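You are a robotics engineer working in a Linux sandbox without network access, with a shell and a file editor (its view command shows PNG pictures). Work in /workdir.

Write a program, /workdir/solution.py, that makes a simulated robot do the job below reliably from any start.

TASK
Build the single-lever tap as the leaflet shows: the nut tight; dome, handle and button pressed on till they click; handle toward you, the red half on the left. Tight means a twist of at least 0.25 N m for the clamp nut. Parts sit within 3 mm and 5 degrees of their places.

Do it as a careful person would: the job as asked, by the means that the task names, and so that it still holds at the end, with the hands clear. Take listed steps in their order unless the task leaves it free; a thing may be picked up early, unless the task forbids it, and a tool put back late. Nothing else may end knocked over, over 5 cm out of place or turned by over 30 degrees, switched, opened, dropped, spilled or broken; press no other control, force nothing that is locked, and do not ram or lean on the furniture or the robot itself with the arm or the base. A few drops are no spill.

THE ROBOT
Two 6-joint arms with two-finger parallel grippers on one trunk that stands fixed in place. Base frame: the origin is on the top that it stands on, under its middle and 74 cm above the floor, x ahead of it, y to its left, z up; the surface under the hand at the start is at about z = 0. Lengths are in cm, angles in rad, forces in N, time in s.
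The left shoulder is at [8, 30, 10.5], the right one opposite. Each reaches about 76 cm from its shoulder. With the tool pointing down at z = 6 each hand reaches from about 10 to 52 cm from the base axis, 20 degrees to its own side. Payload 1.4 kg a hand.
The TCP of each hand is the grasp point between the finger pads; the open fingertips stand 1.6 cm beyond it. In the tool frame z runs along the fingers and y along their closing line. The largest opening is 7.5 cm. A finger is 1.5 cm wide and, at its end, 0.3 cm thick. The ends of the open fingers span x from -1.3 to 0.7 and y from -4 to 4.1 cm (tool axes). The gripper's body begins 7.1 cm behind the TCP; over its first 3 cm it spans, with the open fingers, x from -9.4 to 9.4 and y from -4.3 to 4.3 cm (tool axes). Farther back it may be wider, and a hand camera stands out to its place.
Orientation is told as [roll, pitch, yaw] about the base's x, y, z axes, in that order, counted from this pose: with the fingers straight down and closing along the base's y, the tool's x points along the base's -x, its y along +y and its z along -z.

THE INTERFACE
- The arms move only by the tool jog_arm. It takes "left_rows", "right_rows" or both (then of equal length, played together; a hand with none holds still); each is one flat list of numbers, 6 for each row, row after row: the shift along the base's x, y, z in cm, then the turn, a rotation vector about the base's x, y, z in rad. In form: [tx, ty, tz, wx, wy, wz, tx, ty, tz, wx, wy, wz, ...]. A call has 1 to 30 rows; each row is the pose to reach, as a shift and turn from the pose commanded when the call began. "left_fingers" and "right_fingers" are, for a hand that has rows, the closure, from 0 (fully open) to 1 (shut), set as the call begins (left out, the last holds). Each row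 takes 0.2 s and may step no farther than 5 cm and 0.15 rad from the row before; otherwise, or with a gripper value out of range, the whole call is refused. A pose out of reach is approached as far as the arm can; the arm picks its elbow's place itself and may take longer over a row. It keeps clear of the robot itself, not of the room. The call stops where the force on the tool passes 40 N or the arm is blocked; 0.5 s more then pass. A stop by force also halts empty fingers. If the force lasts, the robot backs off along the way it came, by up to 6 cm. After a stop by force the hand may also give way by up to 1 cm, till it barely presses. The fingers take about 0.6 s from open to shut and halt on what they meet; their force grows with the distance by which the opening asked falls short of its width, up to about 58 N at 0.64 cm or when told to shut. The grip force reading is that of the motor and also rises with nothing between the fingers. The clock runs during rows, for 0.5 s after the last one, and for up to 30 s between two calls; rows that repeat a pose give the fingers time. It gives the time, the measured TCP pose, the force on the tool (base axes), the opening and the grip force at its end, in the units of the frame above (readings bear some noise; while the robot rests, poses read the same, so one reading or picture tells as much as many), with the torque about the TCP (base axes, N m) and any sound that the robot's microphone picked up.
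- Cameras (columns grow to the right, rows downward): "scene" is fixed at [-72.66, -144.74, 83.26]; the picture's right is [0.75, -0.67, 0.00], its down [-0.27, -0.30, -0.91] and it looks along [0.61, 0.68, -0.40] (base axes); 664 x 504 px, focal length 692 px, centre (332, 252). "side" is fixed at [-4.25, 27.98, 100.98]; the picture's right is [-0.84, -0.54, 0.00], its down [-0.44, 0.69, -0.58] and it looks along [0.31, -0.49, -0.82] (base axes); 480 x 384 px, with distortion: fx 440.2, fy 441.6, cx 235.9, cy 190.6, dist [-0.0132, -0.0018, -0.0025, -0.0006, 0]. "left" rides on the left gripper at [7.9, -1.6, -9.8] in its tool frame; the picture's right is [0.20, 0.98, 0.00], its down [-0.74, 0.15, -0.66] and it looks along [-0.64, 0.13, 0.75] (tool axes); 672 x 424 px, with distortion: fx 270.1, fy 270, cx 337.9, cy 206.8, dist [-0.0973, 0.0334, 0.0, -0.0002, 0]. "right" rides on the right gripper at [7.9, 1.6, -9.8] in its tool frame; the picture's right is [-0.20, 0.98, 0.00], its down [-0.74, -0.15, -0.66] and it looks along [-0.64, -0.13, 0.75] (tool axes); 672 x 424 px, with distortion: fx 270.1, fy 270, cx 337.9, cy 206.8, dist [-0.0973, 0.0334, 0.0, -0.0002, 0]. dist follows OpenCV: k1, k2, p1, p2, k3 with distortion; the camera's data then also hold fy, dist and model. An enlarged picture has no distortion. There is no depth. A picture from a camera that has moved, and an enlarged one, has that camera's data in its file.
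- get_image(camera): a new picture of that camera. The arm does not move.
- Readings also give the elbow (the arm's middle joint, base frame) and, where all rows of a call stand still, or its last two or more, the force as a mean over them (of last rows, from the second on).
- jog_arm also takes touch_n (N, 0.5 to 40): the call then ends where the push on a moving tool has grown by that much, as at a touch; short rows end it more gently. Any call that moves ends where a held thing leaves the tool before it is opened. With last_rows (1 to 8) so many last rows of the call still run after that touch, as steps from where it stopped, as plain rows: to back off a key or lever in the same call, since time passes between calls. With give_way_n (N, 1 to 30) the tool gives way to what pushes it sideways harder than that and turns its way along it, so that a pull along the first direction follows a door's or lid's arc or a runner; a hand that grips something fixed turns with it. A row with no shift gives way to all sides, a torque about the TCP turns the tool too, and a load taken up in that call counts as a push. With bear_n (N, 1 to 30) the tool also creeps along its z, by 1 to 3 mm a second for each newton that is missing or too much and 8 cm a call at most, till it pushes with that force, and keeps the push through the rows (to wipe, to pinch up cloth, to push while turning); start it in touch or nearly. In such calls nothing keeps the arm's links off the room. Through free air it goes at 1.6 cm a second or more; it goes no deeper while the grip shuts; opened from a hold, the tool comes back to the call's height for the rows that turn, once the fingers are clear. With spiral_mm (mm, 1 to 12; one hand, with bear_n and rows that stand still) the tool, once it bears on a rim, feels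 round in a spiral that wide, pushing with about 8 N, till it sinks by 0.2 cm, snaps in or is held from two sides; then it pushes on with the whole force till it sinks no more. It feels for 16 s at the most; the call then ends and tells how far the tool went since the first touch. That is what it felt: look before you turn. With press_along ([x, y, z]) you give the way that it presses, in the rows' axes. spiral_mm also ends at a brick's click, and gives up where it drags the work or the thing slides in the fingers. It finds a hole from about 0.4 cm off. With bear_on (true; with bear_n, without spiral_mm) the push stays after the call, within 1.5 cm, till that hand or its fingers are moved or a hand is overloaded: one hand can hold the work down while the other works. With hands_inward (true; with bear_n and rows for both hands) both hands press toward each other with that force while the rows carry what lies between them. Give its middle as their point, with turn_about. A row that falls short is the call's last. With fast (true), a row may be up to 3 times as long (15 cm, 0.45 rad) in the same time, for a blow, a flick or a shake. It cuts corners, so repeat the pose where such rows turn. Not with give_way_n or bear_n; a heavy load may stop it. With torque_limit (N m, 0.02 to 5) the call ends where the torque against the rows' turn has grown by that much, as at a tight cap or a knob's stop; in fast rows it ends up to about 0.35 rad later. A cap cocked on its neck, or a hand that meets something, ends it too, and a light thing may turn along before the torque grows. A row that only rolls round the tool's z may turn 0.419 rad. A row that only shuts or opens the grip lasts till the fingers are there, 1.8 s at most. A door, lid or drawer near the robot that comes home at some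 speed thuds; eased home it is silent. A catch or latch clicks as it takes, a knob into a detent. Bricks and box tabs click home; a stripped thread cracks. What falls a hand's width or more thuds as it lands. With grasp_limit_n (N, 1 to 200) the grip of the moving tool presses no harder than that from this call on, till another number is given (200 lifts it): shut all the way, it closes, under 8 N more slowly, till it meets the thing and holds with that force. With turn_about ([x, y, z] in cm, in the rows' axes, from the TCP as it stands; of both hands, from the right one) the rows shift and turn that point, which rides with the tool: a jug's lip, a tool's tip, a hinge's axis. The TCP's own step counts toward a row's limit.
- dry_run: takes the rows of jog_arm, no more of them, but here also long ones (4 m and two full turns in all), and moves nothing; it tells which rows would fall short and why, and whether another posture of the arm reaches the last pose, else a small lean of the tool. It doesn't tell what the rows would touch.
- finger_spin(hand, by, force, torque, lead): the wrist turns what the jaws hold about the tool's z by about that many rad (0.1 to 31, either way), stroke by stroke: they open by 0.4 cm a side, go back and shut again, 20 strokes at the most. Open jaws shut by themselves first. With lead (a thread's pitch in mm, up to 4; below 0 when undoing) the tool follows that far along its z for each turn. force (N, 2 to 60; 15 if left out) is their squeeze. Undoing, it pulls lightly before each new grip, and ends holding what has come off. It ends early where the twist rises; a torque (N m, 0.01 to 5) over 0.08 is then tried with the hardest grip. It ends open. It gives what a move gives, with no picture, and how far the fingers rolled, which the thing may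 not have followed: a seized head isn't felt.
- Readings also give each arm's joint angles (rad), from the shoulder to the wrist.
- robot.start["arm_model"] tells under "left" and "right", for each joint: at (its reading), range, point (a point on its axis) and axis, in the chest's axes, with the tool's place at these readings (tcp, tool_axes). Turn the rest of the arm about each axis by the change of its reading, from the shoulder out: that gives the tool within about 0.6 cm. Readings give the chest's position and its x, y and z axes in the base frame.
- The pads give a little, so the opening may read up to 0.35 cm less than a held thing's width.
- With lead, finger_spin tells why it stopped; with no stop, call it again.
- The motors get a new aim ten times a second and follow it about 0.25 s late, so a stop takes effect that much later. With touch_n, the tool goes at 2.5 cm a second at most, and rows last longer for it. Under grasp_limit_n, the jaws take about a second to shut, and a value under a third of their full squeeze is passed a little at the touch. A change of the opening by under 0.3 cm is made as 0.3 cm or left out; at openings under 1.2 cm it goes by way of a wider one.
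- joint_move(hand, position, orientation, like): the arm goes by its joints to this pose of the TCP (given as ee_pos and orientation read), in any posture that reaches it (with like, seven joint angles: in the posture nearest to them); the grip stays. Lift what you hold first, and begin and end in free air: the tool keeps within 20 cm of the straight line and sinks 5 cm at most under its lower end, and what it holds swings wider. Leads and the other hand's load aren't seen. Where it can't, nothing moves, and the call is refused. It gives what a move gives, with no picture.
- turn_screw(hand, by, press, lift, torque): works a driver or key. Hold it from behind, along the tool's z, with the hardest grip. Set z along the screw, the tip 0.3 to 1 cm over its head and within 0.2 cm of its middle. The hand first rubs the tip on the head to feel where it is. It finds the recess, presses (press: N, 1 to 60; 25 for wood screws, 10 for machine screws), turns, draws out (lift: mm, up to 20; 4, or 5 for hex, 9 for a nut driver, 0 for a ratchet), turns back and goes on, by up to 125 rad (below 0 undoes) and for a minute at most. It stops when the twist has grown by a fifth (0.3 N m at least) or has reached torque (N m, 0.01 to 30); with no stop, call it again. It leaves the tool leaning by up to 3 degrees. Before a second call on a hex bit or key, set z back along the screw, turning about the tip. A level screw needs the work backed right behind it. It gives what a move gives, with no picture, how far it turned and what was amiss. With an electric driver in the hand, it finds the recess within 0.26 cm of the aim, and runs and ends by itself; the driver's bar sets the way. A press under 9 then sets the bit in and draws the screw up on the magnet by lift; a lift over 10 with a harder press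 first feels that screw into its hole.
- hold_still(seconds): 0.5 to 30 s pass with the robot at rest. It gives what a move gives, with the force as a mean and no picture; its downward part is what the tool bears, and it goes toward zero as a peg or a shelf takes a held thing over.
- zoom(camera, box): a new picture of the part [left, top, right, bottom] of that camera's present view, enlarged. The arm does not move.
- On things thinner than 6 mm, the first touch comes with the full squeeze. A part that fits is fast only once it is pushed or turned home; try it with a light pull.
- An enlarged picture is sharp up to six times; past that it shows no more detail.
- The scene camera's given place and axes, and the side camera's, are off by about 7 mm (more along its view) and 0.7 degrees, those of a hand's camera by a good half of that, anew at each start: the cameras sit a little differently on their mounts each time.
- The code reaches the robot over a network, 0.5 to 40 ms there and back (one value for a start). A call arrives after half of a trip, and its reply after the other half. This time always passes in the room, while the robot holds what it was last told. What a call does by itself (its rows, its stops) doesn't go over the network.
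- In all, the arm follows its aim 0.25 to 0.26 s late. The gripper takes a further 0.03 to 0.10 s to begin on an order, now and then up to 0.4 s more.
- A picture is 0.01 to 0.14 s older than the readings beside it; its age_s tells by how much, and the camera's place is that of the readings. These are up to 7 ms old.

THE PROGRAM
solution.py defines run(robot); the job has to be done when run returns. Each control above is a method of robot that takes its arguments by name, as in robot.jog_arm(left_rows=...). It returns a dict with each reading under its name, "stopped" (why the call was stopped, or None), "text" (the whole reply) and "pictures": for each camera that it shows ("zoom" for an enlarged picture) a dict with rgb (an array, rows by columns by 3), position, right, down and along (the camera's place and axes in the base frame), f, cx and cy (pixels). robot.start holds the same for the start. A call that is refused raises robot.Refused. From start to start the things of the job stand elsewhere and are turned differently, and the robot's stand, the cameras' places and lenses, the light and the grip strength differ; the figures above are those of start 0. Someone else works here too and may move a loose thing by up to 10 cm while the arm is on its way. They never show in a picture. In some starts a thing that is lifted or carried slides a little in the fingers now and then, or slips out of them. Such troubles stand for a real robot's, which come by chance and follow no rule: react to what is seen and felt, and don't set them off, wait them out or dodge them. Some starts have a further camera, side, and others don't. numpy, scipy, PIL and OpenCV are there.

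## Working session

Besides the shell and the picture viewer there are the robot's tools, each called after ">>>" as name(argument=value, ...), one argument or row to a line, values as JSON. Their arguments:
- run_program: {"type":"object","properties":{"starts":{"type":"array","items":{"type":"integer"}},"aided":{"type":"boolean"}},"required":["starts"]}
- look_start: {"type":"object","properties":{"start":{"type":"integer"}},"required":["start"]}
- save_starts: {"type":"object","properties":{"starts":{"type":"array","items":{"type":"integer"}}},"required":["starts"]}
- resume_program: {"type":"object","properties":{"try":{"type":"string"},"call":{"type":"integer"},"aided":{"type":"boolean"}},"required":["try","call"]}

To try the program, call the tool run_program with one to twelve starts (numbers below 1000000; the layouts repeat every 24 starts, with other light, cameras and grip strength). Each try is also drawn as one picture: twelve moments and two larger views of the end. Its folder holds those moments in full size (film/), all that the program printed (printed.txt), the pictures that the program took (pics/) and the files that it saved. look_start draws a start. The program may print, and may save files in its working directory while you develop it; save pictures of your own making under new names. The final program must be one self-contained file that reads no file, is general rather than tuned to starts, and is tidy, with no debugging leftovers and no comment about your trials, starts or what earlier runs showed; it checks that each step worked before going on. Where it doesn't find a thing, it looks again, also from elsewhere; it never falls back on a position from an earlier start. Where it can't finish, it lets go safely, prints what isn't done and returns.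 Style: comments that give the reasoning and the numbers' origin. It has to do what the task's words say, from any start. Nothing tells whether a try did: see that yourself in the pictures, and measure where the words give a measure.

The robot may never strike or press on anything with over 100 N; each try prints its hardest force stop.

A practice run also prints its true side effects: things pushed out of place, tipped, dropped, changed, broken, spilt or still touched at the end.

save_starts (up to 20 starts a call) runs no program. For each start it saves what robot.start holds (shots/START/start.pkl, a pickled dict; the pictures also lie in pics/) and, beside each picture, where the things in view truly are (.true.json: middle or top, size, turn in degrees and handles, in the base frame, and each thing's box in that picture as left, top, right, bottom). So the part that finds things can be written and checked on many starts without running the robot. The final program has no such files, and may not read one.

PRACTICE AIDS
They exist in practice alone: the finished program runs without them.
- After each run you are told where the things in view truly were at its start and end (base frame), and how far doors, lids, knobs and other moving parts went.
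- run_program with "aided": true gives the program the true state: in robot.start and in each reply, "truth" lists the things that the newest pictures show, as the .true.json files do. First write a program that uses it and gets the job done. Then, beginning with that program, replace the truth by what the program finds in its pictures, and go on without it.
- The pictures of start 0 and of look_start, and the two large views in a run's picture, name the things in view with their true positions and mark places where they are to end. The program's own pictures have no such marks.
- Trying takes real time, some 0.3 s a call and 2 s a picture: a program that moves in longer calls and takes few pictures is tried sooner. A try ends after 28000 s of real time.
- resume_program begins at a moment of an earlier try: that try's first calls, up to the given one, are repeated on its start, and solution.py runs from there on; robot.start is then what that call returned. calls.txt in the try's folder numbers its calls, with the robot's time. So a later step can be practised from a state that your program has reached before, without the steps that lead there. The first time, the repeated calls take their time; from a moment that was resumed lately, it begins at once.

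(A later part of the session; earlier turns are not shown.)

```bash
cd /workdir && cat src/h_plan.py src/j_survey.py
```

```text
# ------------------------------------------------------------ choosing grasps
class Part:
    """How a kind of part is held and how it goes on.

    width: across the grip. lows: heights over its underside for the fingertips' lowest corner.
    top: upper end of the gripped wall. entry: height of its underside over the table where the
    close fit begins. keyed: whether its turn matters. click: the push (N) at which it snaps home.
    """

    def __init__(self, width, lows, top, entry, keyed=False, click=0):
        self.width, self.lows, self.top, self.entry, self.keyed, self.click = width, lows, top, entry, keyed, click


PARTS = {
    "base ring": Part(5.8, (0.15,), 1.04, BODY_TOP),
    "glide ring": Part(5.5, (-0.3, 0.02), 0.36, BODY_TOP),
    "spout": Part(5.5, (2.0,), 4.7, BODY_TOP, keyed=True),
    "cartridge": Part(3.48, (2.62,), 3.4, BODY_TOP, keyed=True),
    "nut": Part(4.74, (0.7,), 2.55, 11.4),
    "dome": Part(5.5, (1.0,), 2.9, 11.9, click=25),
    "handle": Part(4.5, (0.35,), 1.7, 14.0, keyed=True, click=20),
    "button": Part(2.0, (0.15,), 0.9, 15.2, keyed=True, click=8),
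}


class Step:
    """A part's kind, the height of its underside when it is home, and the height to which it is led.

    A part that is screwed or clicks is `secured` once that has been felt or heard.
    """

    def __init__(self, kind, seat, halt):
        self.kind, self.seat, self.halt, self.part = kind, seat, halt, PARTS[kind]
        self.thing, self.secured, self.setbacks = None, kind != "nut" and not self.part.click, 0

    def home(self, yaw=0.0):
        """The part's pose on the tap. The spout hangs in its play by the weight of its tube."""
        droop = pose(rot([0, 0.031, 0]), (-0.07, 0, 0)) if self.kind == "spout" else np.eye(4)
        return flat_pose(0, 0, self.seat, yaw) @ droop


# The leaflet's order. The rings slide the last bit by themselves, where the palm would meet the
# body's top or the fingertips the part below. The nut stops at its thread, the last three at their catches.
STEPS = [("base ring", 1.8, 3.0), ("glide ring", 2.9, 3.25), ("spout", 3.35, 3.3), ("glide ring", 8.14, 8.5),
         ("cartridge", 8.0, 8.0), ("nut", 9.2, 9.65), ("dome", 8.62, 8.8), ("handle", 12.7, 12.85),
         ("button", 14.7, 14.8)]
# With this lean the wrist's centre is right over the fingertips: a push then hardly bends the wrist.
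BEST_LEAN = 0.24
LEANS = (-0.3, -0.15, 0.0, 0.12, BEST_LEAN, 0.36, 0.48, 0.6, 0.72, 0.82)
HOVER = 5.0
# The fingers come this much wider than the part; the second figure is for where things stand close.
SPARES = (1.8, 0.9)
# With a ring any lower than this, the palm comes near the body's top.
LOWEST = 3.4
# What it costs to put a part down and take it anew, on the scale of pose_cost.
REGRASP = 2.0


def pad_grasp(point, R, depth):
    """The tool pose that puts the pads, `depth` behind the fingertips, on a point."""
    return pose(R, np.array(point) - R @ [0.05, 0, TIP - depth])


class Grasps:
    """The ways to hold a kind of part: tool poses in its axes, widths and costs.

    Those of one `style` differ only by a turn about the part's axis. Those of style -1 serve only
    to move the part about: to fetch it out of a corner, to stand it up or to swivel it.
    """

    def __init__(self, kind):
        part, rows, around = PARTS[kind], [], np.arange(24) * math.pi / 12
        for style, (low, lean) in enumerate(itertools.product(part.lows, LEANS)):
            depth = min(0.7, (part.top - low) / 2)
            # A fingertip is 1.06 cm wide, so its lower corner hangs by half of that times the lean.
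            height = low + depth * math.cos(lean) + 0.53 * abs(math.sin(lean))
            if height < part.top + 0.25:
                cost = (2.5 + 0.4 * part.click) * (lean - BEST_LEAN) ** 2 + 1.5 * (low != part.lows[0])
                rows += [(pad_grasp((0, 0, height), tool_pose(UP, a, lean)[:3, :3], depth), part.width, style, cost)
                         for a in around]
        if len(SOLIDS[kind]) > 1:
            free = Space(SOLIDS[kind][1:]).clearance(carried(np.array([r[0] for r in rows]), hand_balls(part.width)))
            rows = [row for row, clear in zip(rows, free) if clear > 0.3]
        if kind == "spout":
            # Across the tube, which rises by 0.46 rad: from above, aslant, and from a side for when it lies.
            # The farther from the centre of weight, the worse.
            ways = [(0, lean) for lean in (0, 0.3, 0.6, 0.9, 1.2)] + [
                (side * about, lean) for side in (1, -1) for about in (0.6, 0.8, 1.0, 1.3, 1.57)
                for lean in (-0.3, 0, 0.3, 0.6, 0.85)]
            for x, heading, (about, lean) in itertools.product((6.0, 9.0, 13.0), (0, math.pi), ways):
                R = rot([0, -0.46, 0]) @ rot([about, 0, 0]) @ tool_pose(UP, heading, lean)[:3, :3]
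                point = (x, 0, 2.36 + 0.497 * (x - 4))
                rows.append((pad_grasp(point, R, 0.6 - 0.3 * abs(lean) * (about != 0)), 2.1, -1, 0.4 * (x - 5)))
        if kind == "handle":
            for x, heading, lean in itertools.product((4.2, 6.5), (0, math.pi), (-0.2, 0.1, 0.35, 0.6, 0.8)):
                rows.append((pad_grasp(apply(LEVER, (x, 0, 0)), tool_pose(UP, heading, lean)[:3, :3], 0.5),
                             1.6, -1, 0.4 * (x - 3)))
        own = Space(SOLIDS[kind])
        rows = [row for row in rows
                if row[2] >= 0 or own.clearance(carried(row[0], hand_balls(row[1] + SPARES[1]))) > 0.25]
        self.G, self.width, self.style, self.cost = (np.array(column) for column in zip(*rows))


grasps_of = functools.lru_cache(None)(Grasps)


def raised(T, heights):
    """Poses (..., 4, 4) at each of the heights over them, as a new first axis."""
    out = np.repeat(T[None], len(heights), 0)
    out[..., 2, 3] += np.reshape(heights, (-1,) + (1,) * (T.ndim - 2))
    return out


def pose_cost(arm, T, heights, balls, space, least=0.18):
    """How hard it is for the tool to stand at the poses (..., 4, 4) and over them; inf if it can't."""
    q, margin = arm.kin.inverse(raised(T, heights))
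    # Offsets and the wind-up for a push need about 0.06 rad of each joint's range.
    cost = np.where(margin > 0.06, 0.1 / np.maximum(margin, 0.06) + 0.12 * q[..., 5] ** 2, np.inf).max(0)
    ok = np.isfinite(cost)
    if ok.any():
        gaps = room(arm, q[:, ok], balls, space).min(0)
        cost[ok] += np.where(gaps > least, 0.25 / np.maximum(gaps, least), np.inf)
    return cost


def taking_costs(arm, kind, T, space, spare, heights=(0, 1.5, HOVER), thin=1):
    """For part poses (..., 4, 4) and each grasp the cost of going there, the fingers wider by `spare`."""
    grasps = grasps_of(kind)
    cost = np.empty(T.shape[:-2] + grasps.cost.shape)
    for width in set(grasps.width):
        these = grasps.width == width
        cost[..., these] = pose_cost(arm, T[..., None, :, :] @ grasps.G[these], heights,
                                     hand_balls(min(width + spare, FULL_OPENING))[::thin], space)
    return cost


def stack_top(cell, but=None):
    return max([BODY_TOP] + [T[2, 3] + shape_of(thing.kind).vertices[:, 2].max()
                             for thing, T in cell.stack.items() if thing.kind != "spout" and thing is not but])


def planning_space(cell, arm, but=None):
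    return cell.space(arm, but, parked(cell.other(arm)))


class Plan:
    """The cheapest transfer of a thing, given for each arm and grasp the costs of the rest of the way.

    A final plan ends on the tap, and its target is in the tap's axes.
    """

    def __init__(self, cell, thing, taking, onward, targets, final):
        total, grasps = taking + onward, grasps_of(thing.kind)
        spare, a, number = np.unravel_index(total.argmin(), total.shape)
        self.thing, self.arm, self.cost, self.final = thing, cell.arms[a], total.min(), final
        self.grasp, self.width, self.target = grasps.G[number], grasps.width[number], targets[a, number]
        self.opening = min(self.width + SPARES[spare], FULL_OPENING)


def reaching_costs(cell, thing, whim):
    """The cost of taking a thing, for each of the SPARES, arms and grasps.

    After a setback a random share, up to `whim`, leads to another grasp than the one that failed.
    """
    spaces = [planning_space(cell, arm) for arm in cell.arms]
    cost = np.array([[taking_costs(arm, thing.kind, cell.pose_of(thing), space, spare) + 0.8 * k
                      for arm, space in zip(cell.arms, spaces)] for k, spare in enumerate(SPARES)])
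    return cost + whim * cell.chance.random(cost.shape[1:]) + whim * cell.chance.random((2, 1))


def turning_room(thing):
    """The nut needs room to be turned; 0.8 rad each way gives strokes of a quarter turn at least."""
    return (0, -0.8, 0.8) if thing.kind == "nut" else (0,)


def fitting_costs(cell, arm, thing, step):
    """For each grasp the cost of fitting the part with it, and the part's pose on the tap then."""
    grasps, home = grasps_of(thing.kind), pose(p=(0, 0, step.seat))
    G, style = grasps.G, grasps.style
    heights = (max(LOWEST - step.seat, 0), stack_top(cell, thing) + 1.5 - step.seat)
    balls, space = hand_balls(step.part.width + 0.8), planning_space(cell, arm, thing)
    cost = np.max([pose_cost(arm, cell.tap @ flat_pose(0, 0, step.seat, turn) @ G, heights, balls, space)
                   for turn in turning_room(thing)], 0)
    cost = np.where(style >= 0, cost + grasps.cost, np.inf)
    best = np.arange(len(G))
    if not step.part.keyed:
        best = np.array([np.flatnonzero(style == s)[cost[style == s].argmin()] for s in style])
    return cost[best], home @ G[best] @ np.linalg.inv(G)


def placements(cell, thing):
    """Poses in which a part could be put down: at free spots between the things, which are surely on the table."""
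    bases = np.array([arm.kin.base for arm in cell.arms])
    hull = cv2.convexHull(np.float32([*bases, *(T[:2, 3] for _, T in cell.standing())]))
    spots = np.array([(x, y, 0.5) for x in range(0, 70, 2) for y in range(-70, 71, 2)
                      if cv2.pointPolygonTest(hull, (x, y), True) > -2])
    space, shape = cell.space(but=thing), shape_of(thing.kind, 24)
    reach = np.linalg.norm(spots[:, None, :2] - bases, axis=2)
    # Wide gaps are best, and about 38 cm from an arm's foot, or from both.
    worth = np.minimum(space.distance(spots) - shape.radius, 6) - 0.3 * np.abs(reach - 38).min(1)
    worth -= 0.08 * np.maximum(reach.max(1) - 45, 0)
    poses = []
    for _ in range(8):
        spot = spots[worth.argmax()]
        worth[np.linalg.norm(spots - spot, axis=1) < 7] = -np.inf
        for turn, rest in itertools.product(np.arange(12) * math.pi / 6, SET_DOWN[thing.kind]):
            T = flat_pose(*spot[:2], 0, turn) @ shifted(rest, -apply(rest, shape.middle) * (1, 1, 0))
            if space.clearance(part_balls(thing.kind, T)) > 1.5:
                poses.append(T)
    return np.array(poses).reshape(-1, 4, 4)


def onward_costs(cell, thing, direct):
    """For each arm and grasp the least cost of getting the part home over the table, and where it is put first."""
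    poses, grasps = placements(cell, thing), grasps_of(thing.kind)
    if not len(poses):
        return np.full_like(direct, np.inf), np.zeros(direct.shape + (4, 4))
    # At a free spot every third ball of the hand tells enough; the part itself is in no grasp's way.
    there = np.array([taking_costs(arm, thing.kind, poses, planning_space(cell, arm, thing), SPARES[1], (0, HOVER), 3)
                      for arm in cell.arms])
    holding = direct
    for _ in range(3):
        lying = (there + holding[:, None]).min((0, 2))
        via = there + lying[:, None] + REGRASP + np.where(grasps.style < 0, grasps.cost, grasps.cost / 3)
        holding = np.minimum(direct, via.min(1))
    return via.min(1), poses[via.argmin(1)]


def plan_fitting(cell, thing, step):
    """The way of a loose part onto the tap: straight, or first to where it can be taken better."""
    taking = reaching_costs(cell, thing, 0.5 * step.setbacks)
    direct, targets = (np.array(column) for column in zip(*(fitting_costs(cell, arm, thing, step) for arm in cell.arms)))
    plans = [Plan(cell, thing, taking, direct, targets, True)]
    if plans[0].cost > taking.min() + direct.min() + REGRASP + 1:
        plans.append(Plan(cell, thing, taking, *onward_costs(cell, thing, direct), False))
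    return min(plans, key=lambda plan: plan.cost)


def plan_on_tap(cell, step, target, swivel):
    """A grasp for a part that is on the tap, to swivel it or else to push it on to the target."""
    thing, grasps = step.thing, grasps_of(step.kind)
    lowest = shifted(target, max(LOWEST - target[2, 3], 0) * UP)
    way = np.array([cell.tap @ flat_pose(0, 0, 0, turn) @ blend(cell.stack[thing], lowest, share)
                    for share in (0.5, 1) for turn in turning_room(thing)])
    onward = np.array([taking_costs(arm, step.kind, way, planning_space(cell, arm, thing), SPARES[1], (0, 3)).max(0)
                       for arm in cell.arms])
    onward += np.where(grasps.style < 0, 0 if swivel else np.inf, grasps.cost)
    return Plan(cell, thing, reaching_costs(cell, thing, 0.5 * step.setbacks), onward,
                np.broadcast_to(target, onward.shape + (4, 4)), True)
# ------------------------------------------------------------- looking around
# Large things first: once they are explained, their pieces can't pass for small ones.
STAGES = [("tap",), ("peg board", "ribbed board"), ("spout",), ("glide ring",),
          ("base ring", "nut", "dome", "handle", "cartridge", "button")]


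def freedom_of(kind, shift=1.5):
    """How far a thing may be from its guessed rest; the spout may lie on other things."""
    if kind == "spout":
        return spread((shift, shift, 0.6), 0.08, 0.12)
    return spread((shift, shift, 0.03), 0.004, 0.15)


def rated(sight, kind, fit):
    """Gives a fit its quality: mainly from its edges, less for wrong colours or for showing only in part."""
    # Wood before wood and chrome that mirrors the table leave some edges faint even in a right fit.
    edges = fit.score / {"ribbed board": 0.85, "dome": 0.92, "spout": 0.92}.get(kind, 1) * min(fit.count / 40, 1)
    fit.kind, fit.colour = kind, sight.agreement(kind, fit.T)
    colours = ramp(fit.colour, 0.35, 0.5) * (0.8 + 0.2 * ramp(fit.colour, 0.5, 0.8))
    fit.quality = edges * min(fit.share / 0.75, 1) * colours - 0.004 * fit.surprise
    if norm(fit.T[:3, 3] - sight.view.eye) > 65:
        # From so far a tube or a rib is a few pixels, and a nearer look may overrule this one.
        fit.quality = min(fit.quality, Thing.SURE - 0.03)
    return fit


def variants(kind, T):
    """Poses near T from which a fit would not get to each other by itself."""
    if kind == "tap":
        return [T @ flat_pose(0, 0, 0, a) for a in np.arange(12) * math.pi / 12]
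    if kind == "spout":
        return [T @ pose(rot([0, pitch, yaw])) for pitch in (0, -0.1, 0.1) for yaw in (0, -0.1, 0.1)]
    return [T]


def offers(cell, arm, sight, kind, rests):
    """The two best fits of a kind in a whole picture, or three where two are to be found."""
    fits = [rated(sight, kind, refine([sight.view], shape_of(kind, 24), T, cell.doubt(arm, T, freedom_of(kind)),
                                      (10, 7, 5, 3, 2)))
            for rest in range(rests) for T in sight.candidates(kind, rest, 3)]
    fits = [fit for fit in fits if fit.quality * ramp(fit.colour, 0.1, 0.7) > (0.3 if kind == "tap" else 0.42)]
    return sorted(fits, key=lambda fit: -fit.quality * fit.colour)[:2 + (kind == "glide ring")]


def colour_match(view, maps, shape, T):
    """The sum of the evidence (-1 to 1) at the shown points of a shape's painted faces, and their number."""
    P, face = shape.surface_points(shape.radius / 22)
    A = inv(view.T) @ T
    C, material = apply(A, P), shape.material[face]
    shown = shape.facing(inv(A)[:3, 3])[face] & np.isin(material, (BRASS, WOOD, BLUE, RED, YELLOW))
    shown &= view.inside(view.pixels(C))
    shown[shown] = ~view.hidden(C[shown], [(shape, A), *view.blockers])
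    u, v = np.round(view.pixels(C[shown])).astype(int).T
    # The cartridge's rib is small and all that tells its turn, so it counts threefold.
    return sum((2 * maps[m][v, u] - 1)[material[shown] == m].sum() * (3 if m == YELLOW else 1)
               for m in set(material[shown])), len(u)


def examine(cell, arm, kind, T, others, shift=1.5):
    """Fits a thing in an enlarged picture. Colours tell how the cartridge and the button are turned."""
    shape = shape_of(kind)
    view = arm.look(apply(T, shape.middle), shape.radius + 1.5)
    view.blockers += [(other, inv(view.T) @ B) for other, B in others]
    fit = search(view, shape, variants(kind, T), cell.doubt(arm, T, freedom_of(kind, shift)), keep=3)
    if kind in ("cartridge", "button"):
        maps, turns = colour_maps(view), [flat_pose(0, 0, 0, a) for a in np.arange(36) * math.pi / 18]
        match = np.array([total - count for total, count in
                          (colour_match(view, maps, shape_of(kind, 24), fit.T @ turn) for turn in turns)])
        likely = [turns[k] for k in np.argsort(-match)[:9] if match[k] >= match.max() - 12]
        fit = max((refine([view], shape, fit.T @ turn, cell.doubt(arm, T @ turn, freedom_of(kind, shift)),
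                          (10, 7, 5, 3, 2), prior=T @ turn) for turn in likely), key=lambda f: f.score)
    fit.view = view
    return fit


def blur(cell, arm, T):
    """By how many cm the arm's errors may misplace a thing at T beside the tap: twice their deviation."""
    return 2 * math.sqrt(cell.doubt(arm, T, 0, cell.tap_found).diagonal()[:3].max())


def read_leaflet(cell, arm, sight):
    """The leaflet stands behind the tap and faces whoever works here: that gives the tap's front.
    The wall is behind the leaflet, and the tap's board is clamped square to it."""
    leaflet, view, shape = cell.leaflet, sight.view, shape_of("leaflet", 24)
    if not leaflet.sure or blur(cell, arm, leaflet.T) < leaflet.blur - 0.3:
        planes = [cell.tap @ flat_pose(0, 0, 0, side + turn) @ pose(p=(-back, 0, 0))
                  for side in (0, math.pi)[:2 - leaflet.sure] for turn in np.arange(-4, 5) * 0.05
                  for back in np.arange(8, 44, 1.5)]
        match = match_print(view, planes)
        standing, freedom = at_rest("leaflet", match.T), freedom_of("leaflet", 3)
        fit = refine([view], shape, match.T, cell.doubt(arm, standing, freedom), (8, 6, 4, 3, 2), prior=standing)
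        # The print alone matches by 0.5 to 0.9, anything else by less than 0.45 and without the edges.
        if match.score + 0.2 * fit.score > 0.58 + 0.2 * leaflet.sure:
            leaflet.T = at_rest("leaflet", cell.learn(arm, view, fit, freedom) if fit.score > 0.7 else fit.T)
            leaflet.quality, leaflet.blur = 1.0, blur(cell, arm, leaflet.T) + 2 * (1 - fit.score)
            cell.calibration.x[-1] += math.pi * (cell.tap[:3, 0] @ leaflet.T[:3, 0] < 0)
            # Its stand is 19.3 cm deep; cable ducts stand out from the wall some 3 cm farther.
            rear = apply(inv(cell.tap) @ leaflet.T, [(-19.3, -21, 0), (-19.3, 21, 0)])[:, 0].min()
            cell.walls = [cuboid((rear - 100, -200, -10), (rear + 3, 200, 200), cell.tap)]
    if leaflet.sure:
        sight.explain(shape, leaflet.T)


def check_known(cell, arm, sight):
    """Explains the things that are where they were; one whose place is bare counts as lost."""
    view = sight.view
    if cell.tap_found:
        shape, others = cell.tap_shapes()
        fit = search(view, shape, [cell.tap], cell.doubt(arm, cell.tap, CLAMPED, True), others)
        total, count = colour_match(view, colour_maps(view), shape, fit.T)
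        if fit.score > 0.6 and fit.count > 80 and fit.surprise < 30 and total > 0.3 * count > 25:
            cell.learn(arm, view, fit, CLAMPED, True)
        for body in [(shape, cell.tap), *others]:
            sight.explain(*body)
        read_leaflet(cell, arm, sight)
    for thing in sorted(cell.loose(cell.leaflet), key=lambda t: -shape_of(t.kind, 24).radius):
        shape = shape_of(thing.kind, 24)
        middle = apply(inv(view.T) @ thing.T, shape.middle)
        if not thing.sure or not view.inside(view.pixels(middle), -view.f * shape.radius / max(middle[2], 5)):
            continue
        doubt = cell.doubt(arm, thing.T, freedom_of(thing.kind, max(thing.blur, 0.6)))
        fit = rated(sight, thing.kind, search(view, shape, [thing.T], doubt, keep=1))
        now = blur(cell, arm, thing.T)
        if fit.quality > 0.5:
            sight.explain(shape, fit.T)
            if fit.quality > Thing.SURE and now < thing.blur + 0.2 and norm(middle) < 25 + 4 * shape.radius:
                thing.T, thing.blur = at_rest(thing.kind, fit.T), now
        elif norm(middle) < 45 and now < 2 and sight.agreement(thing.kind, thing.T) < 0.3:
            thing.quality = 0.0
        else:
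            sight.explain(shape, thing.T)


def scan(cell, arm, thorough=False):
    """Takes a picture where the arm stands, and places all that it shows of the missing things."""
    sight = Sight(arm.look())
    check_known(cell, arm, sight)
    for stage in STAGES:
        missing = [thing for thing in cell.things if not thing.sure and thing.kind in stage]
        rests = {t.kind: len(RESTS[t.kind]) if thorough or t.T is not None and not t.quality else USUAL[t.kind]
                 for t in missing}
        if stage == ("tap",) and not cell.tap_found:
            rests = {"tap": 1}
        before, others = sight.view.T, sight.explained()
        fits = [rated(sight, kind, examine(cell, arm, kind, at_rest(kind, offer.T), others))
                for kind in rests for offer in offers(cell, arm, sight, kind, rests[kind])]
        for fit in sorted(fits, key=lambda fit: -fit.quality):
            T = sight.view.T @ inv(before) @ fit.T
            same = [t for t in cell.loose() if t.kind == fit.kind and norm(gap(t.T, T)[:3]) < 3.5]
            thing = min((t for t in same or missing if t in missing and t.kind == fit.kind),
                        key=lambda t: t.quality, default=None)
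            sure = fit.quality >= Thing.SURE
            if thing is None:
                wanted = fit.kind == "tap" and sure and not cell.tap_found
            else:
                wanted = sure or fit.quality > 0.5 and all(norm(T[:3, 3] - p) > 4 for p in thing.refuted)
            if not wanted or sight.agreement(fit.kind, T) < 0.8 * fit.colour:
                continue
            if sure and sight.view.T is before and stage in STAGES[:2]:
                T = cell.learn(arm, fit.view, fit, freedom_of(fit.kind))
                sight.view.T = fit.view.T
            if thing is None:
                cell.calibration.set_tap(arm, T)
                cell.tap_found = True
            else:
                missing.remove(thing)
                if fit.quality > thing.quality:
                    thing.T, thing.quality, thing.blur = at_rest(fit.kind, T), fit.quality, blur(cell, arm, T)
            sight.explain(shape_of(fit.kind, 24), T)
            if thing is None:
                read_leaflet(cell, arm, sight)
    return sight.view


def stance(arm, heading, out, height, lean):
    q = arm.kin.inverse(tool_pose((arm.kin.base[0] + out, arm.kin.base[1], height), 0, lean))[0]
    return np.r_[heading, q[1:]]


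def outlooks(cell, arm, centre):
    """Postures to look from. Till the wall is known the arm stays drawn in and turns only inward."""
    headings = np.arange(-2.1 if cell.walls else 0, 2.5, 0.3)
    qs = [stance(arm, h, *s) for h in headings for s in ((17, 21.5, 0.3), (16, 17.5, 0.0))]
    if cell.walls:
        bearing = math.atan2(*(centre[:2] - arm.kin.base)[::-1])
        for turn, back in itertools.product((-1.2, -0.6, 0, 0.6, 1.2), (0, 10, 20)):
            place = flat_pose(*centre[:2], 20, bearing + turn) @ pose(p=(-back, 0, 0))
            q, margin = arm.kin.inverse(tool_pose(place[:3, 3], bearing + turn, 0.1))
            qs += [q] * int(margin > 0.05)
    qs = np.array(qs)
    return qs[room(arm, qs, hand_balls(0), cell.space(arm)) > 2.5]


def shown_by(arm, q, spots):
    """How well the camera shows each spot from a posture, 0 to 1; the shut fingers hide a wedge."""
    C = apply(inv(arm.true_pose(q) @ arm.mount), spots)
    x, y = (C[:, :2] / np.maximum(C[:, 2:], 1)).T
    shown = (np.abs(x) < 1.1) & (np.abs(y) < 0.66) & (np.abs(x) > 0.08 + 0.6 * (y + 0.05)) | (
        (np.abs(x) < 0.5) & (y > -0.66) & (y < -0.25))
    return shown * ramp(np.linalg.norm(C, axis=1), 85, 30)


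def survey(cell, wanted, tries):
    """Looks from wherever most of the unseen table shows, till the wanted things are found."""
    spots = np.stack(np.meshgrid(np.arange(-18, 90, 4.0), np.arange(-90, 91, 4.0), [1.0]), -1).reshape(-1, 3)
    unseen, used = np.ones(len(spots)), []
    for count in range(tries):
        # What lies partly under something else never scores well, so the bar sinks as the search goes on.
        missing = [thing for thing in wanted if thing.quality < max(0.64 - 0.02 * max(count - 2, 0), 0.5)]
        if cell.tap_found and not missing:
            break
        gone = [thing.T[:3, 3] for thing in missing if thing.T is not None]
        # The parts lie round the tap; a moved or dropped one lies near where it was.
        centre, reach = (gone[0], 12) if gone else (cell.tap[:3, 3], 28) if cell.tap_found else ((35, 0, 0), 50)
        worth = unseen / (1 + (np.linalg.norm(spots - centre, axis=1) / (reach + 3 * count)) ** 4)
        worth *= Space(cell.walls).distance(spots) > 0 if cell.walls else 1
        choices = [((worth * shown_by(arm, q, spots)).sum() / (1 + 0.2 * norm(q - arm.read_angles())), arm, q)
                   for arm in cell.arms if arm.held is None for q in outlooks(cell, arm, centre)
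                   if not any(arm is a and norm(q - p) < 0.1 for a, p in used)]
        if not choices:
            break
        _, arm, q = max(choices, key=lambda choice: choice[0])
        used.append((arm, q))
        try:
            travel(arm, q, fingers=1.0)
        except Setback:
            continue
        view = scan(cell, arm, thorough=count >= 8)
        C = apply(inv(view.T), spots)
        C[:, 2] = np.maximum(C[:, 2], 1)
        unseen *= 1 - 0.8 * shown_by(arm, q, spots) * ~view.hidden(C, view.blockers)


def wake_up(cell):
    """Draws both hands up and in without turning the arms, which is safe whatever stands about."""
    for arm in cell.arms:
        if arm.fit_mount(cell.robot.start["pictures"][arm.name]) < 0.6:
            arm.fit_mount(cell.call("get_image", camera=arm.name)["pictures"][arm.name])
        q = arm.kin.inverse(arm.aim)[0]
        up = arm.kin.inverse(shifted(arm.aim, (-1.5, 0, 4)))[0]
        arm.run(path_through(arm, [q, up, tucked(arm, q[0])], 3.2)[0], fingers=1.0)
    for arm in cell.arms:
        scan(cell, arm)
```

```bash
cd /workdir && cat src/d_vision.py; cat exp/dev.py exp/s2.py
```

```text
# --------------------------------------------------------------------- vision
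class View:
    """A picture without distortion, and the pose of its camera."""

    def __init__(self, picture, T=None):
        rgb, self.f = picture["rgb"], float(picture["f"])
        self.centre = np.array([picture["cx"], picture["cy"]], float) - 0.5
        if picture.get("dist") is not None:
            K = np.array([[self.f, 0, self.centre[0]], [0, picture.get("fy", self.f), self.centre[1]], [0, 0, 1]])
            square = K.copy()
            square[1, 1] = self.f
            rgb = cv2.undistort(rgb, K, np.array(picture["dist"], float), None, square)
        self.rgb = rgb
        self.size = np.array(rgb.shape[1::-1])
        self.smooth = cv2.GaussianBlur(rgb.astype(np.float32), (0, 0), 0.7)
        axes = np.array([picture["right"], picture["down"], picture["along"]], float).T
        self.T = pose(Rotation.from_matrix(axes).as_matrix(), picture["position"]) if T is None else T
        # An edge within this many pixels counts as found: 1.3, or 0.25 mm at the hand's distance.
        self.tolerance = max(1.3, self.f * 0.025 / 13)
        self.blockers = []  # (shape, pose in the camera's axes) of what stands in the way
        self._responses = None

    @property
    def eye(self):
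        return self.T[:3, 3]

    def pixels(self, C):
        return self.centre + self.f * C[..., :2] / np.maximum(C[..., 2:], 0.3)

    def project(self, P):
        return self.pixels(apply(inv(self.T), P))

    def rays(self, uv):
        x = (np.asarray(uv, float) - self.centre) / self.f
        return unit(np.concatenate([x, np.ones_like(x[..., :1])], -1)) @ self.T[:3, :3].T

    def on_level(self, uv, z):
        d = self.rays(uv)
        return self.eye + d * ((z - self.eye[2]) / np.minimum(d[..., 2:], -1e-3))

    def inside(self, uv, margin=2):
        return ((uv >= margin) & (uv <= self.size - 1 - margin)).all(-1)

    def sample(self, uv):
        uv = np.asarray(uv, np.float32)
        flat = cv2.remap(self.smooth, uv.reshape(len(uv), -1, 2), None, cv2.INTER_LINEAR,
                         borderMode=cv2.BORDER_REPLICATE)
        return flat.reshape(uv.shape[:-1] + (3,))

    def hidden(self, C, bodies):
        """Which points lie behind a face of one of the (shape, pose) bodies, all in the camera's axes."""
        out = np.zeros(len(C), bool)
        if not len(C):
            return out
        x = (C[:, :2] / C[:, 2:]).astype(np.float32)
        for shape, A in bodies:
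            front = shape.facing(inv(A)[:3, 3])
            corners = apply(A, shape.vertices)[shape.quads[front]]
            normals = shape.normals[front] @ A[:3, :3].T
            q = (corners[..., :2] / np.maximum(corners[..., 2:], 0.05)).astype(np.float32)
            lo, hi = q.min(1), q.max(1)
            near = (lo < x.max(0)).all(1) & (hi > x.min(0)).all(1) & (corners[..., 2].min(1) > 0.05)
            q, lo, hi, corners, normals = q[near], lo[near], hi[near], corners[near], normals[near]
            i, f = np.nonzero((x[:, None, 0] >= lo[:, 0]) & (x[:, None, 0] <= hi[:, 0])
                              & (x[:, None, 1] >= lo[:, 1]) & (x[:, None, 1] <= hi[:, 1]))
            side, to = (np.roll(q, -1, 1) - q)[f], x[i, None] - q[f]
            within = (side[..., 0] * to[..., 1] - side[..., 1] * to[..., 0] <= 1e-9).all(1)
            i, f = i[within], f[within]
            share = (normals[f] * corners[f].mean(1)).sum(1) / np.minimum((normals[f] * C[i]).sum(1), -1e-9)
            out[i[(1 - share) * C[i, 2] > 0.08]] = True
        return out

    def edge_points(self, shape, T, spacing, others=(), clip=True):
        """Points on the shape's edges that should show, about `spacing` pixels apart."""
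        A = inv(self.T) @ T
        front = shape.facing(inv(A)[:3, 3])[shape.edge_faces]
        contour = front[:, 0] != front[:, 1]
        edge = np.nonzero(contour | (front[:, 0] & (shape.creased | shape.painted)))[0]
        ends = apply(A, shape.vertices[shape.edges[edge]])
        ahead = ends[..., 2].min(1) > 1.0
        edge, ends = edge[ahead], ends[ahead]
        uv = self.pixels(ends)
        length = np.minimum(np.linalg.norm(uv[:, 1] - uv[:, 0], axis=1), 3000)
        total = np.concatenate([[0], np.cumsum(length)])
        at = np.arange(spacing / 2, total[-1], spacing)
        k = np.searchsorted(total, at) - 1
        t = ((at - total[k]) / length[k])[:, None]
        C = ends[k, 0] * (1 - t) + ends[k, 1] * t
        keep = ~self.hidden(C, [(shape, A)] + [(other, inv(self.T) @ B) for other, B in others])
        whole = max(keep.sum(), 1)
        if clip:
            keep &= self.inside(self.pixels(C), 3)
            keep[keep] = ~self.hidden(C[keep], self.blockers)
        k, C = k[keep], C[keep]
        e = edge[k]
        d = unit(uv[k, 1] - uv[k, 0])
        # Normals point away from the face that shows, which is outward at an outline.
        normal = np.stack([-d[:, 1], d[:, 0]], 1) * np.where(front[e, 0], 1, -1)[:, None]
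        return dict(P=apply(inv(A), C), uv=self.pixels(C), normal=normal,
                    strong=contour[e] | shape.painted[e], share=len(C) / whole)

    def edge_strength(self, uv, normal, reach):
        """Colour step across each edge point, at offsets of -reach to reach pixels."""
        offsets = np.arange(-2 * reach - 2, 2 * reach + 3) / 2
        along = np.stack([-normal[:, 1], normal[:, 0]], 1)
        line = uv[:, None] + offsets[None, :, None] * normal[:, None]
        colour = sum(self.sample(line + k * along[:, None]) for k in (-1.5, 0, 1.5)) / 3
        step = np.linalg.norm(colour[:, 3:] - colour[:, :-3], axis=2) / 1.5
        return (offsets[3:] + offsets[:-3]) / 2, step


def nearest_edges(view, uv, normal, reach):
    """For each point the offset of the likeliest edge within reach, and how clear it is (0..1)."""
    offsets, step = view.edge_strength(uv, normal, reach)
    peak = (step[:, 1:-1] >= step[:, :-2]) & (step[:, 1:-1] > step[:, 2:])
    # Steps under about 2 grey levels a pixel are grain; over about 12 they are all alike.
    clear = np.clip((step[:, 1:-1] - 1.5) / (step[:, 1:-1] + 6.0), 0, 1) * peak
    k = (clear * np.exp(-0.5 * (offsets[1:-1] / (0.7 * reach)) ** 2)).argmax(1)
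    i = np.arange(len(uv))
    a, b, c = step[i, k], step[i, k + 1], step[i, k + 2]
    return offsets[k + 1] + 0.25 * (a - c) / np.minimum(a - 2 * b + c, -1e-6) * peak[i, k], clear[i, k]


def pixel_jacobian(view, W, normal, pivot):
    """How far world points move along their normals in the picture, for a shift and a turn."""
    C = apply(inv(view.T), W)
    g = np.c_[normal, -(normal * C[:, :2]).sum(1) / C[:, 2]] * (view.f / C[:, 2:]) @ view.T[:3, :3].T
    return np.c_[g, np.cross(W - pivot, g)]


class Fit:
    """A fitted pose, the share of its edges that the picture bears out, and its covariance.

    The surprise is the squared distance from the prior pose, in standard deviations; the share
    tells how much of the shape is in the picture and not hidden.
    """

    def __init__(self, T, score=0.0, count=0, covariance=None):
        self.T, self.score, self.count, self.covariance = T, score, count, covariance
        self.prior, self.surprise, self.share = T, 0.0, 0.0


def spread(shift, tilt, turn=None, axis=UP):
    """Covariance of a pose: shift in cm, tilt of `axis` and turn about it in rad."""
    C, along = np.zeros((6, 6)), np.outer(axis, axis)
    C[:3, :3] = np.diag(np.broadcast_to(shift, 3) ** 2.0)
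    C[3:, 3:] = (np.eye(3) - along) * tilt ** 2 + along * (turn or tilt) ** 2
    return C


def refine(views, shape, T, covariance, reaches=(8, 5, 3, 2), others=(), prior=None):
    """Pulls a shape's edges onto those of the pictures, as far as `covariance` about `prior` allows."""
    prior = T if prior is None else prior
    stiffness = np.linalg.inv(covariance)
    fit = Fit(T)
    for reach in reaches:
        matches = []
        for view in views:
            size = view.f * shape.radius / max(norm(apply(T, shape.middle) - view.eye), shape.radius)
            e = view.edge_points(shape, T, float(np.clip(size / 30, 2, 5)), others)
            if len(e["P"]) >= 8:
                offset, clear = nearest_edges(view, e["uv"], e["normal"], reach)
                matches.append((view, e, e["uv"] + offset[:, None] * e["normal"], clear))
        if not matches:
            return Fit(T)
        for _ in range(4):
            H, g = stiffness.copy(), -stiffness @ gap(T, prior)
            good = total = 0
            for view, e, found, clear in matches:
                W = apply(T, e["P"])
                miss = ((found - view.project(W)) * e["normal"]).sum(1)
                weight = np.where(e["strong"], 1.0, 0.4)
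                good += (weight * np.minimum(clear / 0.4, 1) * (np.abs(miss) < view.tolerance)).sum()
                total += weight.sum()
                # Neighbouring points err together, so each counts as good to 2 pixels only.
                w = weight * clear / (1 + (miss / (0.3 * reach)) ** 2) / 2.0 ** 2
                J = pixel_jacobian(view, W, e["normal"], T[:3, 3])
                H += J.T @ (J * w[:, None])
                g += J.T @ (w * miss)
            T = nudged(T, np.linalg.solve(H, g))
        fit = Fit(T, good / total, sum(len(m[3]) for m in matches), np.linalg.inv(H))
    fit.prior, fit.surprise = prior, float(gap(T, prior) @ stiffness @ gap(T, prior))
    fit.share = matches[0][1]["share"]
    return fit


def edge_responses(view):
    """For 8 directions, how clearly an edge runs across that direction near each pixel."""
    if view._responses is None:
        gx, gy = (cv2.Sobel(view.smooth, cv2.CV_32F, *d, scale=1 / 8) for d in ((1, 0), (0, 1)))
        xx, xy, yy = (cv2.GaussianBlur((a * b).sum(2), (0, 0), 0.8) for a, b in ((gx, gx), (gx, gy), (gy, gy)))
        size = np.sqrt(xx + yy)
        ridge = size / (cv2.dilate(size, np.ones((3, 3))) + 1e-3)
        clear = np.clip((size - 1.5) / (size + 6.0), 0, 1) * ridge ** 2
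        view._responses = []
        for a in np.arange(8) * math.pi / 8:
            agree = ((xx - yy) * math.cos(2 * a) + 2 * xy * math.sin(2 * a)) / (xx + yy + 1e-3)
            response = cv2.dilate(clear * np.maximum(agree, 0) ** 2, np.ones((3, 3)))
            view._responses.append(cv2.GaussianBlur(response, (0, 0), 0.8))
    return view._responses


def slide(view, shape, T, reach, others=(), points=120):
    """Slides the shape's outline over the picture, `reach` pixels each way; gives the score map."""
    size = view.f * shape.radius / max(norm(apply(T, shape.middle) - view.eye), shape.radius)
    e = view.edge_points(shape, T, max(size * 14 / points, 1.5), others, clip=False)
    responses, n = edge_responses(view), 2 * reach + 1
    score = np.zeros((n, n), np.float32)
    bins = np.round(np.arctan2(e["normal"][:, 1], e["normal"][:, 0]) / (math.pi / 8)).astype(int) % 8
    weights = np.where(e["strong"], 1.0, 0.4)
    for (u, v), k, w in zip((np.round(e["uv"]).astype(int) - reach).tolist(), bins.tolist(), weights.tolist()):
        patch = responses[k][max(v, 0):max(v + n, 0), max(u, 0):max(u + n, 0)]
        top, left = max(-v, 0), max(-u, 0)
        score[top:top + patch.shape[0], left:left + patch.shape[1]] += w * patch
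    return score / max(weights.sum(), 1)


def best_slide(view, shape, T, reach, others=(), level=False):
    """The pose, slid across the line of sight (or over its level), that matches best."""
    score = slide(view, shape, T, reach, others)
    v, u = np.unravel_index(score.argmax(), score.shape)
    middle = apply(T, shape.middle)
    uv = view.project(middle) + (u - reach, v - reach)
    to = view.on_level(uv, middle[2]) if level else view.eye + view.rays(uv) * norm(middle - view.eye)
    return Fit(shifted(T, to - middle), float(score[v, u]))


def search(view, shape, poses, covariance, others=(), keep=2):
    """The best fit near any of the guessed poses; each is tried as it is and slid to its best match."""
    distance = norm(apply(poses[0], shape.middle) - view.eye)
    doubt = math.sqrt(covariance[:3, :3].diagonal().max()) * view.f / distance
    slid = [(best_slide(view, shape, T, int(np.clip(2.5 * doubt, 6, 110)), others), T) for T in poses]
    slid.sort(key=lambda pair: -pair[0].score)
    starts = [(fit.T, prior) for fit, prior in slid[:keep]] + [(slid[0][1],) * 2] * (doubt < 40)
    fits = [refine([view], shape, T, covariance, (10, 7, 5, 3, 2), others, prior) for T, prior in starts]
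    # Of two fits that are nearly as good, the one nearer to the guess wins.
    return max(fits, key=lambda fit: fit.score - 0.003 * fit.surprise)
import pickle, os, time, sys, json, glob
np.set_printoptions(precision=2,suppress=True,linewidth=200)
START=int(os.getcwd().split('start')[-1].split('_')[0]) if 'start' in os.getcwd() else 0
_out=open('out.txt','w'); _S={'n':0,'k':0,'cell':None}
def say(*a):
    c=_S['cell']; print('[%d %.0fs]'%(_S['n'],c.readings['clock'] if c else 0),*a,file=_out,flush=True)
def g6(d): return np.r_[d[:3],np.degrees(d[3:])].round(2)
_call=Cell.call
def call(self,name,**k):
    _S['cell']=self; r=_call(self,name,**k); _S['n']+=1
    if 'truth' in r: _S['truth']=r['truth']
    extra=[l for l in r['text'].splitlines() if not l.startswith(('left_','right_','chest','clock','left joints','right joints'))]
    if extra and name not in('zoom','get_image'): say('  TEXT',name,' | '.join(extra)[:300])
    return r
Cell.call=call
def overlay(view,bodies,tag):
    im=view.rgb.copy()
    for sh,T in bodies:
        e=view.edge_points(sh,T,4)
        for (u,v) in e['uv']:
            im[int(v+.5),int(u+.5)]=(255,0,255)
    _S['k']+=1; cv2.imwrite('o%03d_%03d_%s.jpg'%(_S['k'],_S['n'],tag),im[...,::-1],[cv2.IMWRITE_JPEG_QUALITY,92])
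def logged(name,show):
    f=globals()[name]
    def g(*a,**k):
        r=f(*a,**k); show(r,*a,**k); return r
    globals()[name]=g
def keep(view,sh,f,name,text=''):
    say('   fit',name,'score %.2f n %d surprise %.0f'%(f.score,f.count,f.surprise),g6(gap(f.T,f.prior)),text,'o%d'%(_S['k']+1))
    overlay(view,[(sh,f.T)],name.replace(' ',''))
def miss(kind,T):
    c=lambda T: apply(T,(7.6,0,4.5)) if kind=='spout' else apply(T,(7,0,0)) if kind=='peg board' else T[:3,3]
    L=[true_pose_of(t) for t in saved_truth(START) if KINDS[t['name']]==kind]
    if not L: return 0,0
    B=min(L,key=lambda B:norm(c(B)-c(T)))
    if kind=='spout' and abs(B[2,2])<.5: return norm((c(B)-c(T))[:2]),math.degrees(tilt_of(T)-tilt_of(B))
    return norm((c(B)-c(T))[:2]),math.degrees(wrap(math.atan2(T[1,0],T[0,0])-math.atan2(B[1,0],B[0,0])))
_search=search; _S['quiet']=0
def search(view,shape,poses,covariance,others=(),keep_=2,**k):
    f=_search(view,shape,poses,covariance,others,k.get('keep',keep_))
    if not _S['quiet']: keep(view,shape,f,next((k[0] for k,s in _shapes.items() if s is shape),'tap'))
    return f
def quiet(name):
    f=globals()[name]
    def g(*a,**k):
        _S['quiet']+=1
        try: return f(*a,**k)
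        finally: _S['quiet']-=1
    globals()[name]=g
quiet('examine'); quiet('check_known')
logged('rated',lambda f,sight,kind,fit: hasattr(f,'view') and keep(f.view,shape_of(kind),f,kind,'col %.2f share %.2f EX q %.2f range %.0f off %.1f yaw %.0f'%(f.colour,f.share,f.quality,norm(f.T[:3,3]-f.view.eye),*miss(kind,f.T))))
logged('offers',lambda r,cell,arm,sight,kind,rests: r and say('   offers',kind,['%.2f/%.2f off %.0f'%(f.quality,f.colour,miss(kind,f.T)[0]) for f in r]))
def _known(r,cell,arm,sight): _S['sight']=sight
logged('check_known',_known)
def _scan(r,cell,arm,*a,**k):
    v=_S['sight'].view; b=v.blockers; v.blockers=b[:2]
    overlay(v,[(sh,v.T@A) for sh,A in b[2:]],'scan')
    say('SCAN',arm.name,arm.read_angles(),'missing',[t.kind for t in cell.things if not t.sure],'o%d'%_S['k'])
logged('scan',_scan)
KINDS={'base ring':'base ring','glide ring':'glide ring','tap spout':'spout','tap cartridge':'cartridge','clamp nut':'nut','dome cover':'dome','tap handle':'handle','red and blue button':'button','single-lever tap leaflet':'leaflet','peg board':'peg board','ribbed board':'ribbed board'}
def true_pose_of(t):
    k=KINDS[t['name']]; c=np.array(t['centre']); yaw=math.radians(t['yaw'])
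    if k=='leaflet': return flat_pose(c[0],c[1],0,yaw)@flat_pose(0,-9.65,0,-math.pi/2)
    if k=='peg board': return flat_pose(c[0],c[1],0,yaw)@flat_pose(7,0,0,math.pi)
    if k=='ribbed board': return flat_pose(c[0],c[1],0,yaw)
    R=rot([0,0,yaw-math.pi/2])
    if k=='spout':
        R=R@rot([0,math.radians(t['tilt']),0]); return pose(R,c-R@[7.6,0,4.5])
    if k=='handle': c=c-R@[3.1,0,0]
    return pose(R,(c[0],c[1],t['foot_top_z'][0]))
def saved_truth(s):
    T={}
    for f in glob.glob(f'/workdir/shots/{s%24}/pics/*.true.json'):
        for t in json.load(open(f))['things']: T[(t['name'],tuple(t['centre']))]=t
    return list(T.values())
def show_truth(name=''):
    for t in _S.get('truth',[]):
        if name in t['name']: say('   TRUE',t['name'],t['centre'],'yaw',t['yaw'],'tilt',t['tilt'],t['foot_top_z'])
import io
class _P(pickle.Pickler):
    def persistent_id(self,o):
        if isinstance(o,type) and globals().get(o.__name__) is o: return ('cls',o.__name__)
        if o is _S.get('robot'): return ('robot',)
class _U(pickle.Unpickler):
    def persistent_load(self,p): return globals()[p[1]] if p[0]=='cls' else _S['robot']
def checkpoint(tag,state):
    with open('ck_%s.pkl'%tag,'wb') as f: _P(f).dump((state,_S['n'],_S['cell'].readings['clock']))
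    say('CHECKPOINT',tag,'call',_S['n'])
def resumed(robot):
    """the state of the checkpoint named in /workdir/resume.txt, if this is a resumed try"""
    _S['robot']=robot
    if robot.start.get('clock',1)==0: return None
    state,_S['n'],clock=_U(open('/workdir/'+open('/workdir/resume.txt').read().strip(),'rb')).load()
    return state
def run(robot):
    cell=Cell(robot); _S['cell']=cell; _S['robot']=robot; t0=time.process_time()
    try: wake_up(cell); survey(cell,cell.things,12)
    except Setback as e: say('FAILED',e)
    say('RESULT cpu %.0f'%(time.process_time()-t0),'tap',cell.calibration.x[-3:],'walls',[(round(math.degrees(yaw_of(w[0]))),round(float(w[0][:3,0]@w[0][:3,3]-w[1][0]))) for w in cell.walls],
        ' '.join('%s %.1f/%.0f'%(t.kind[:5],*miss(t.kind,t.T)) for t in cell.things if t.T is not None))
    checkpoint('survey',dict(cell=cell))
```

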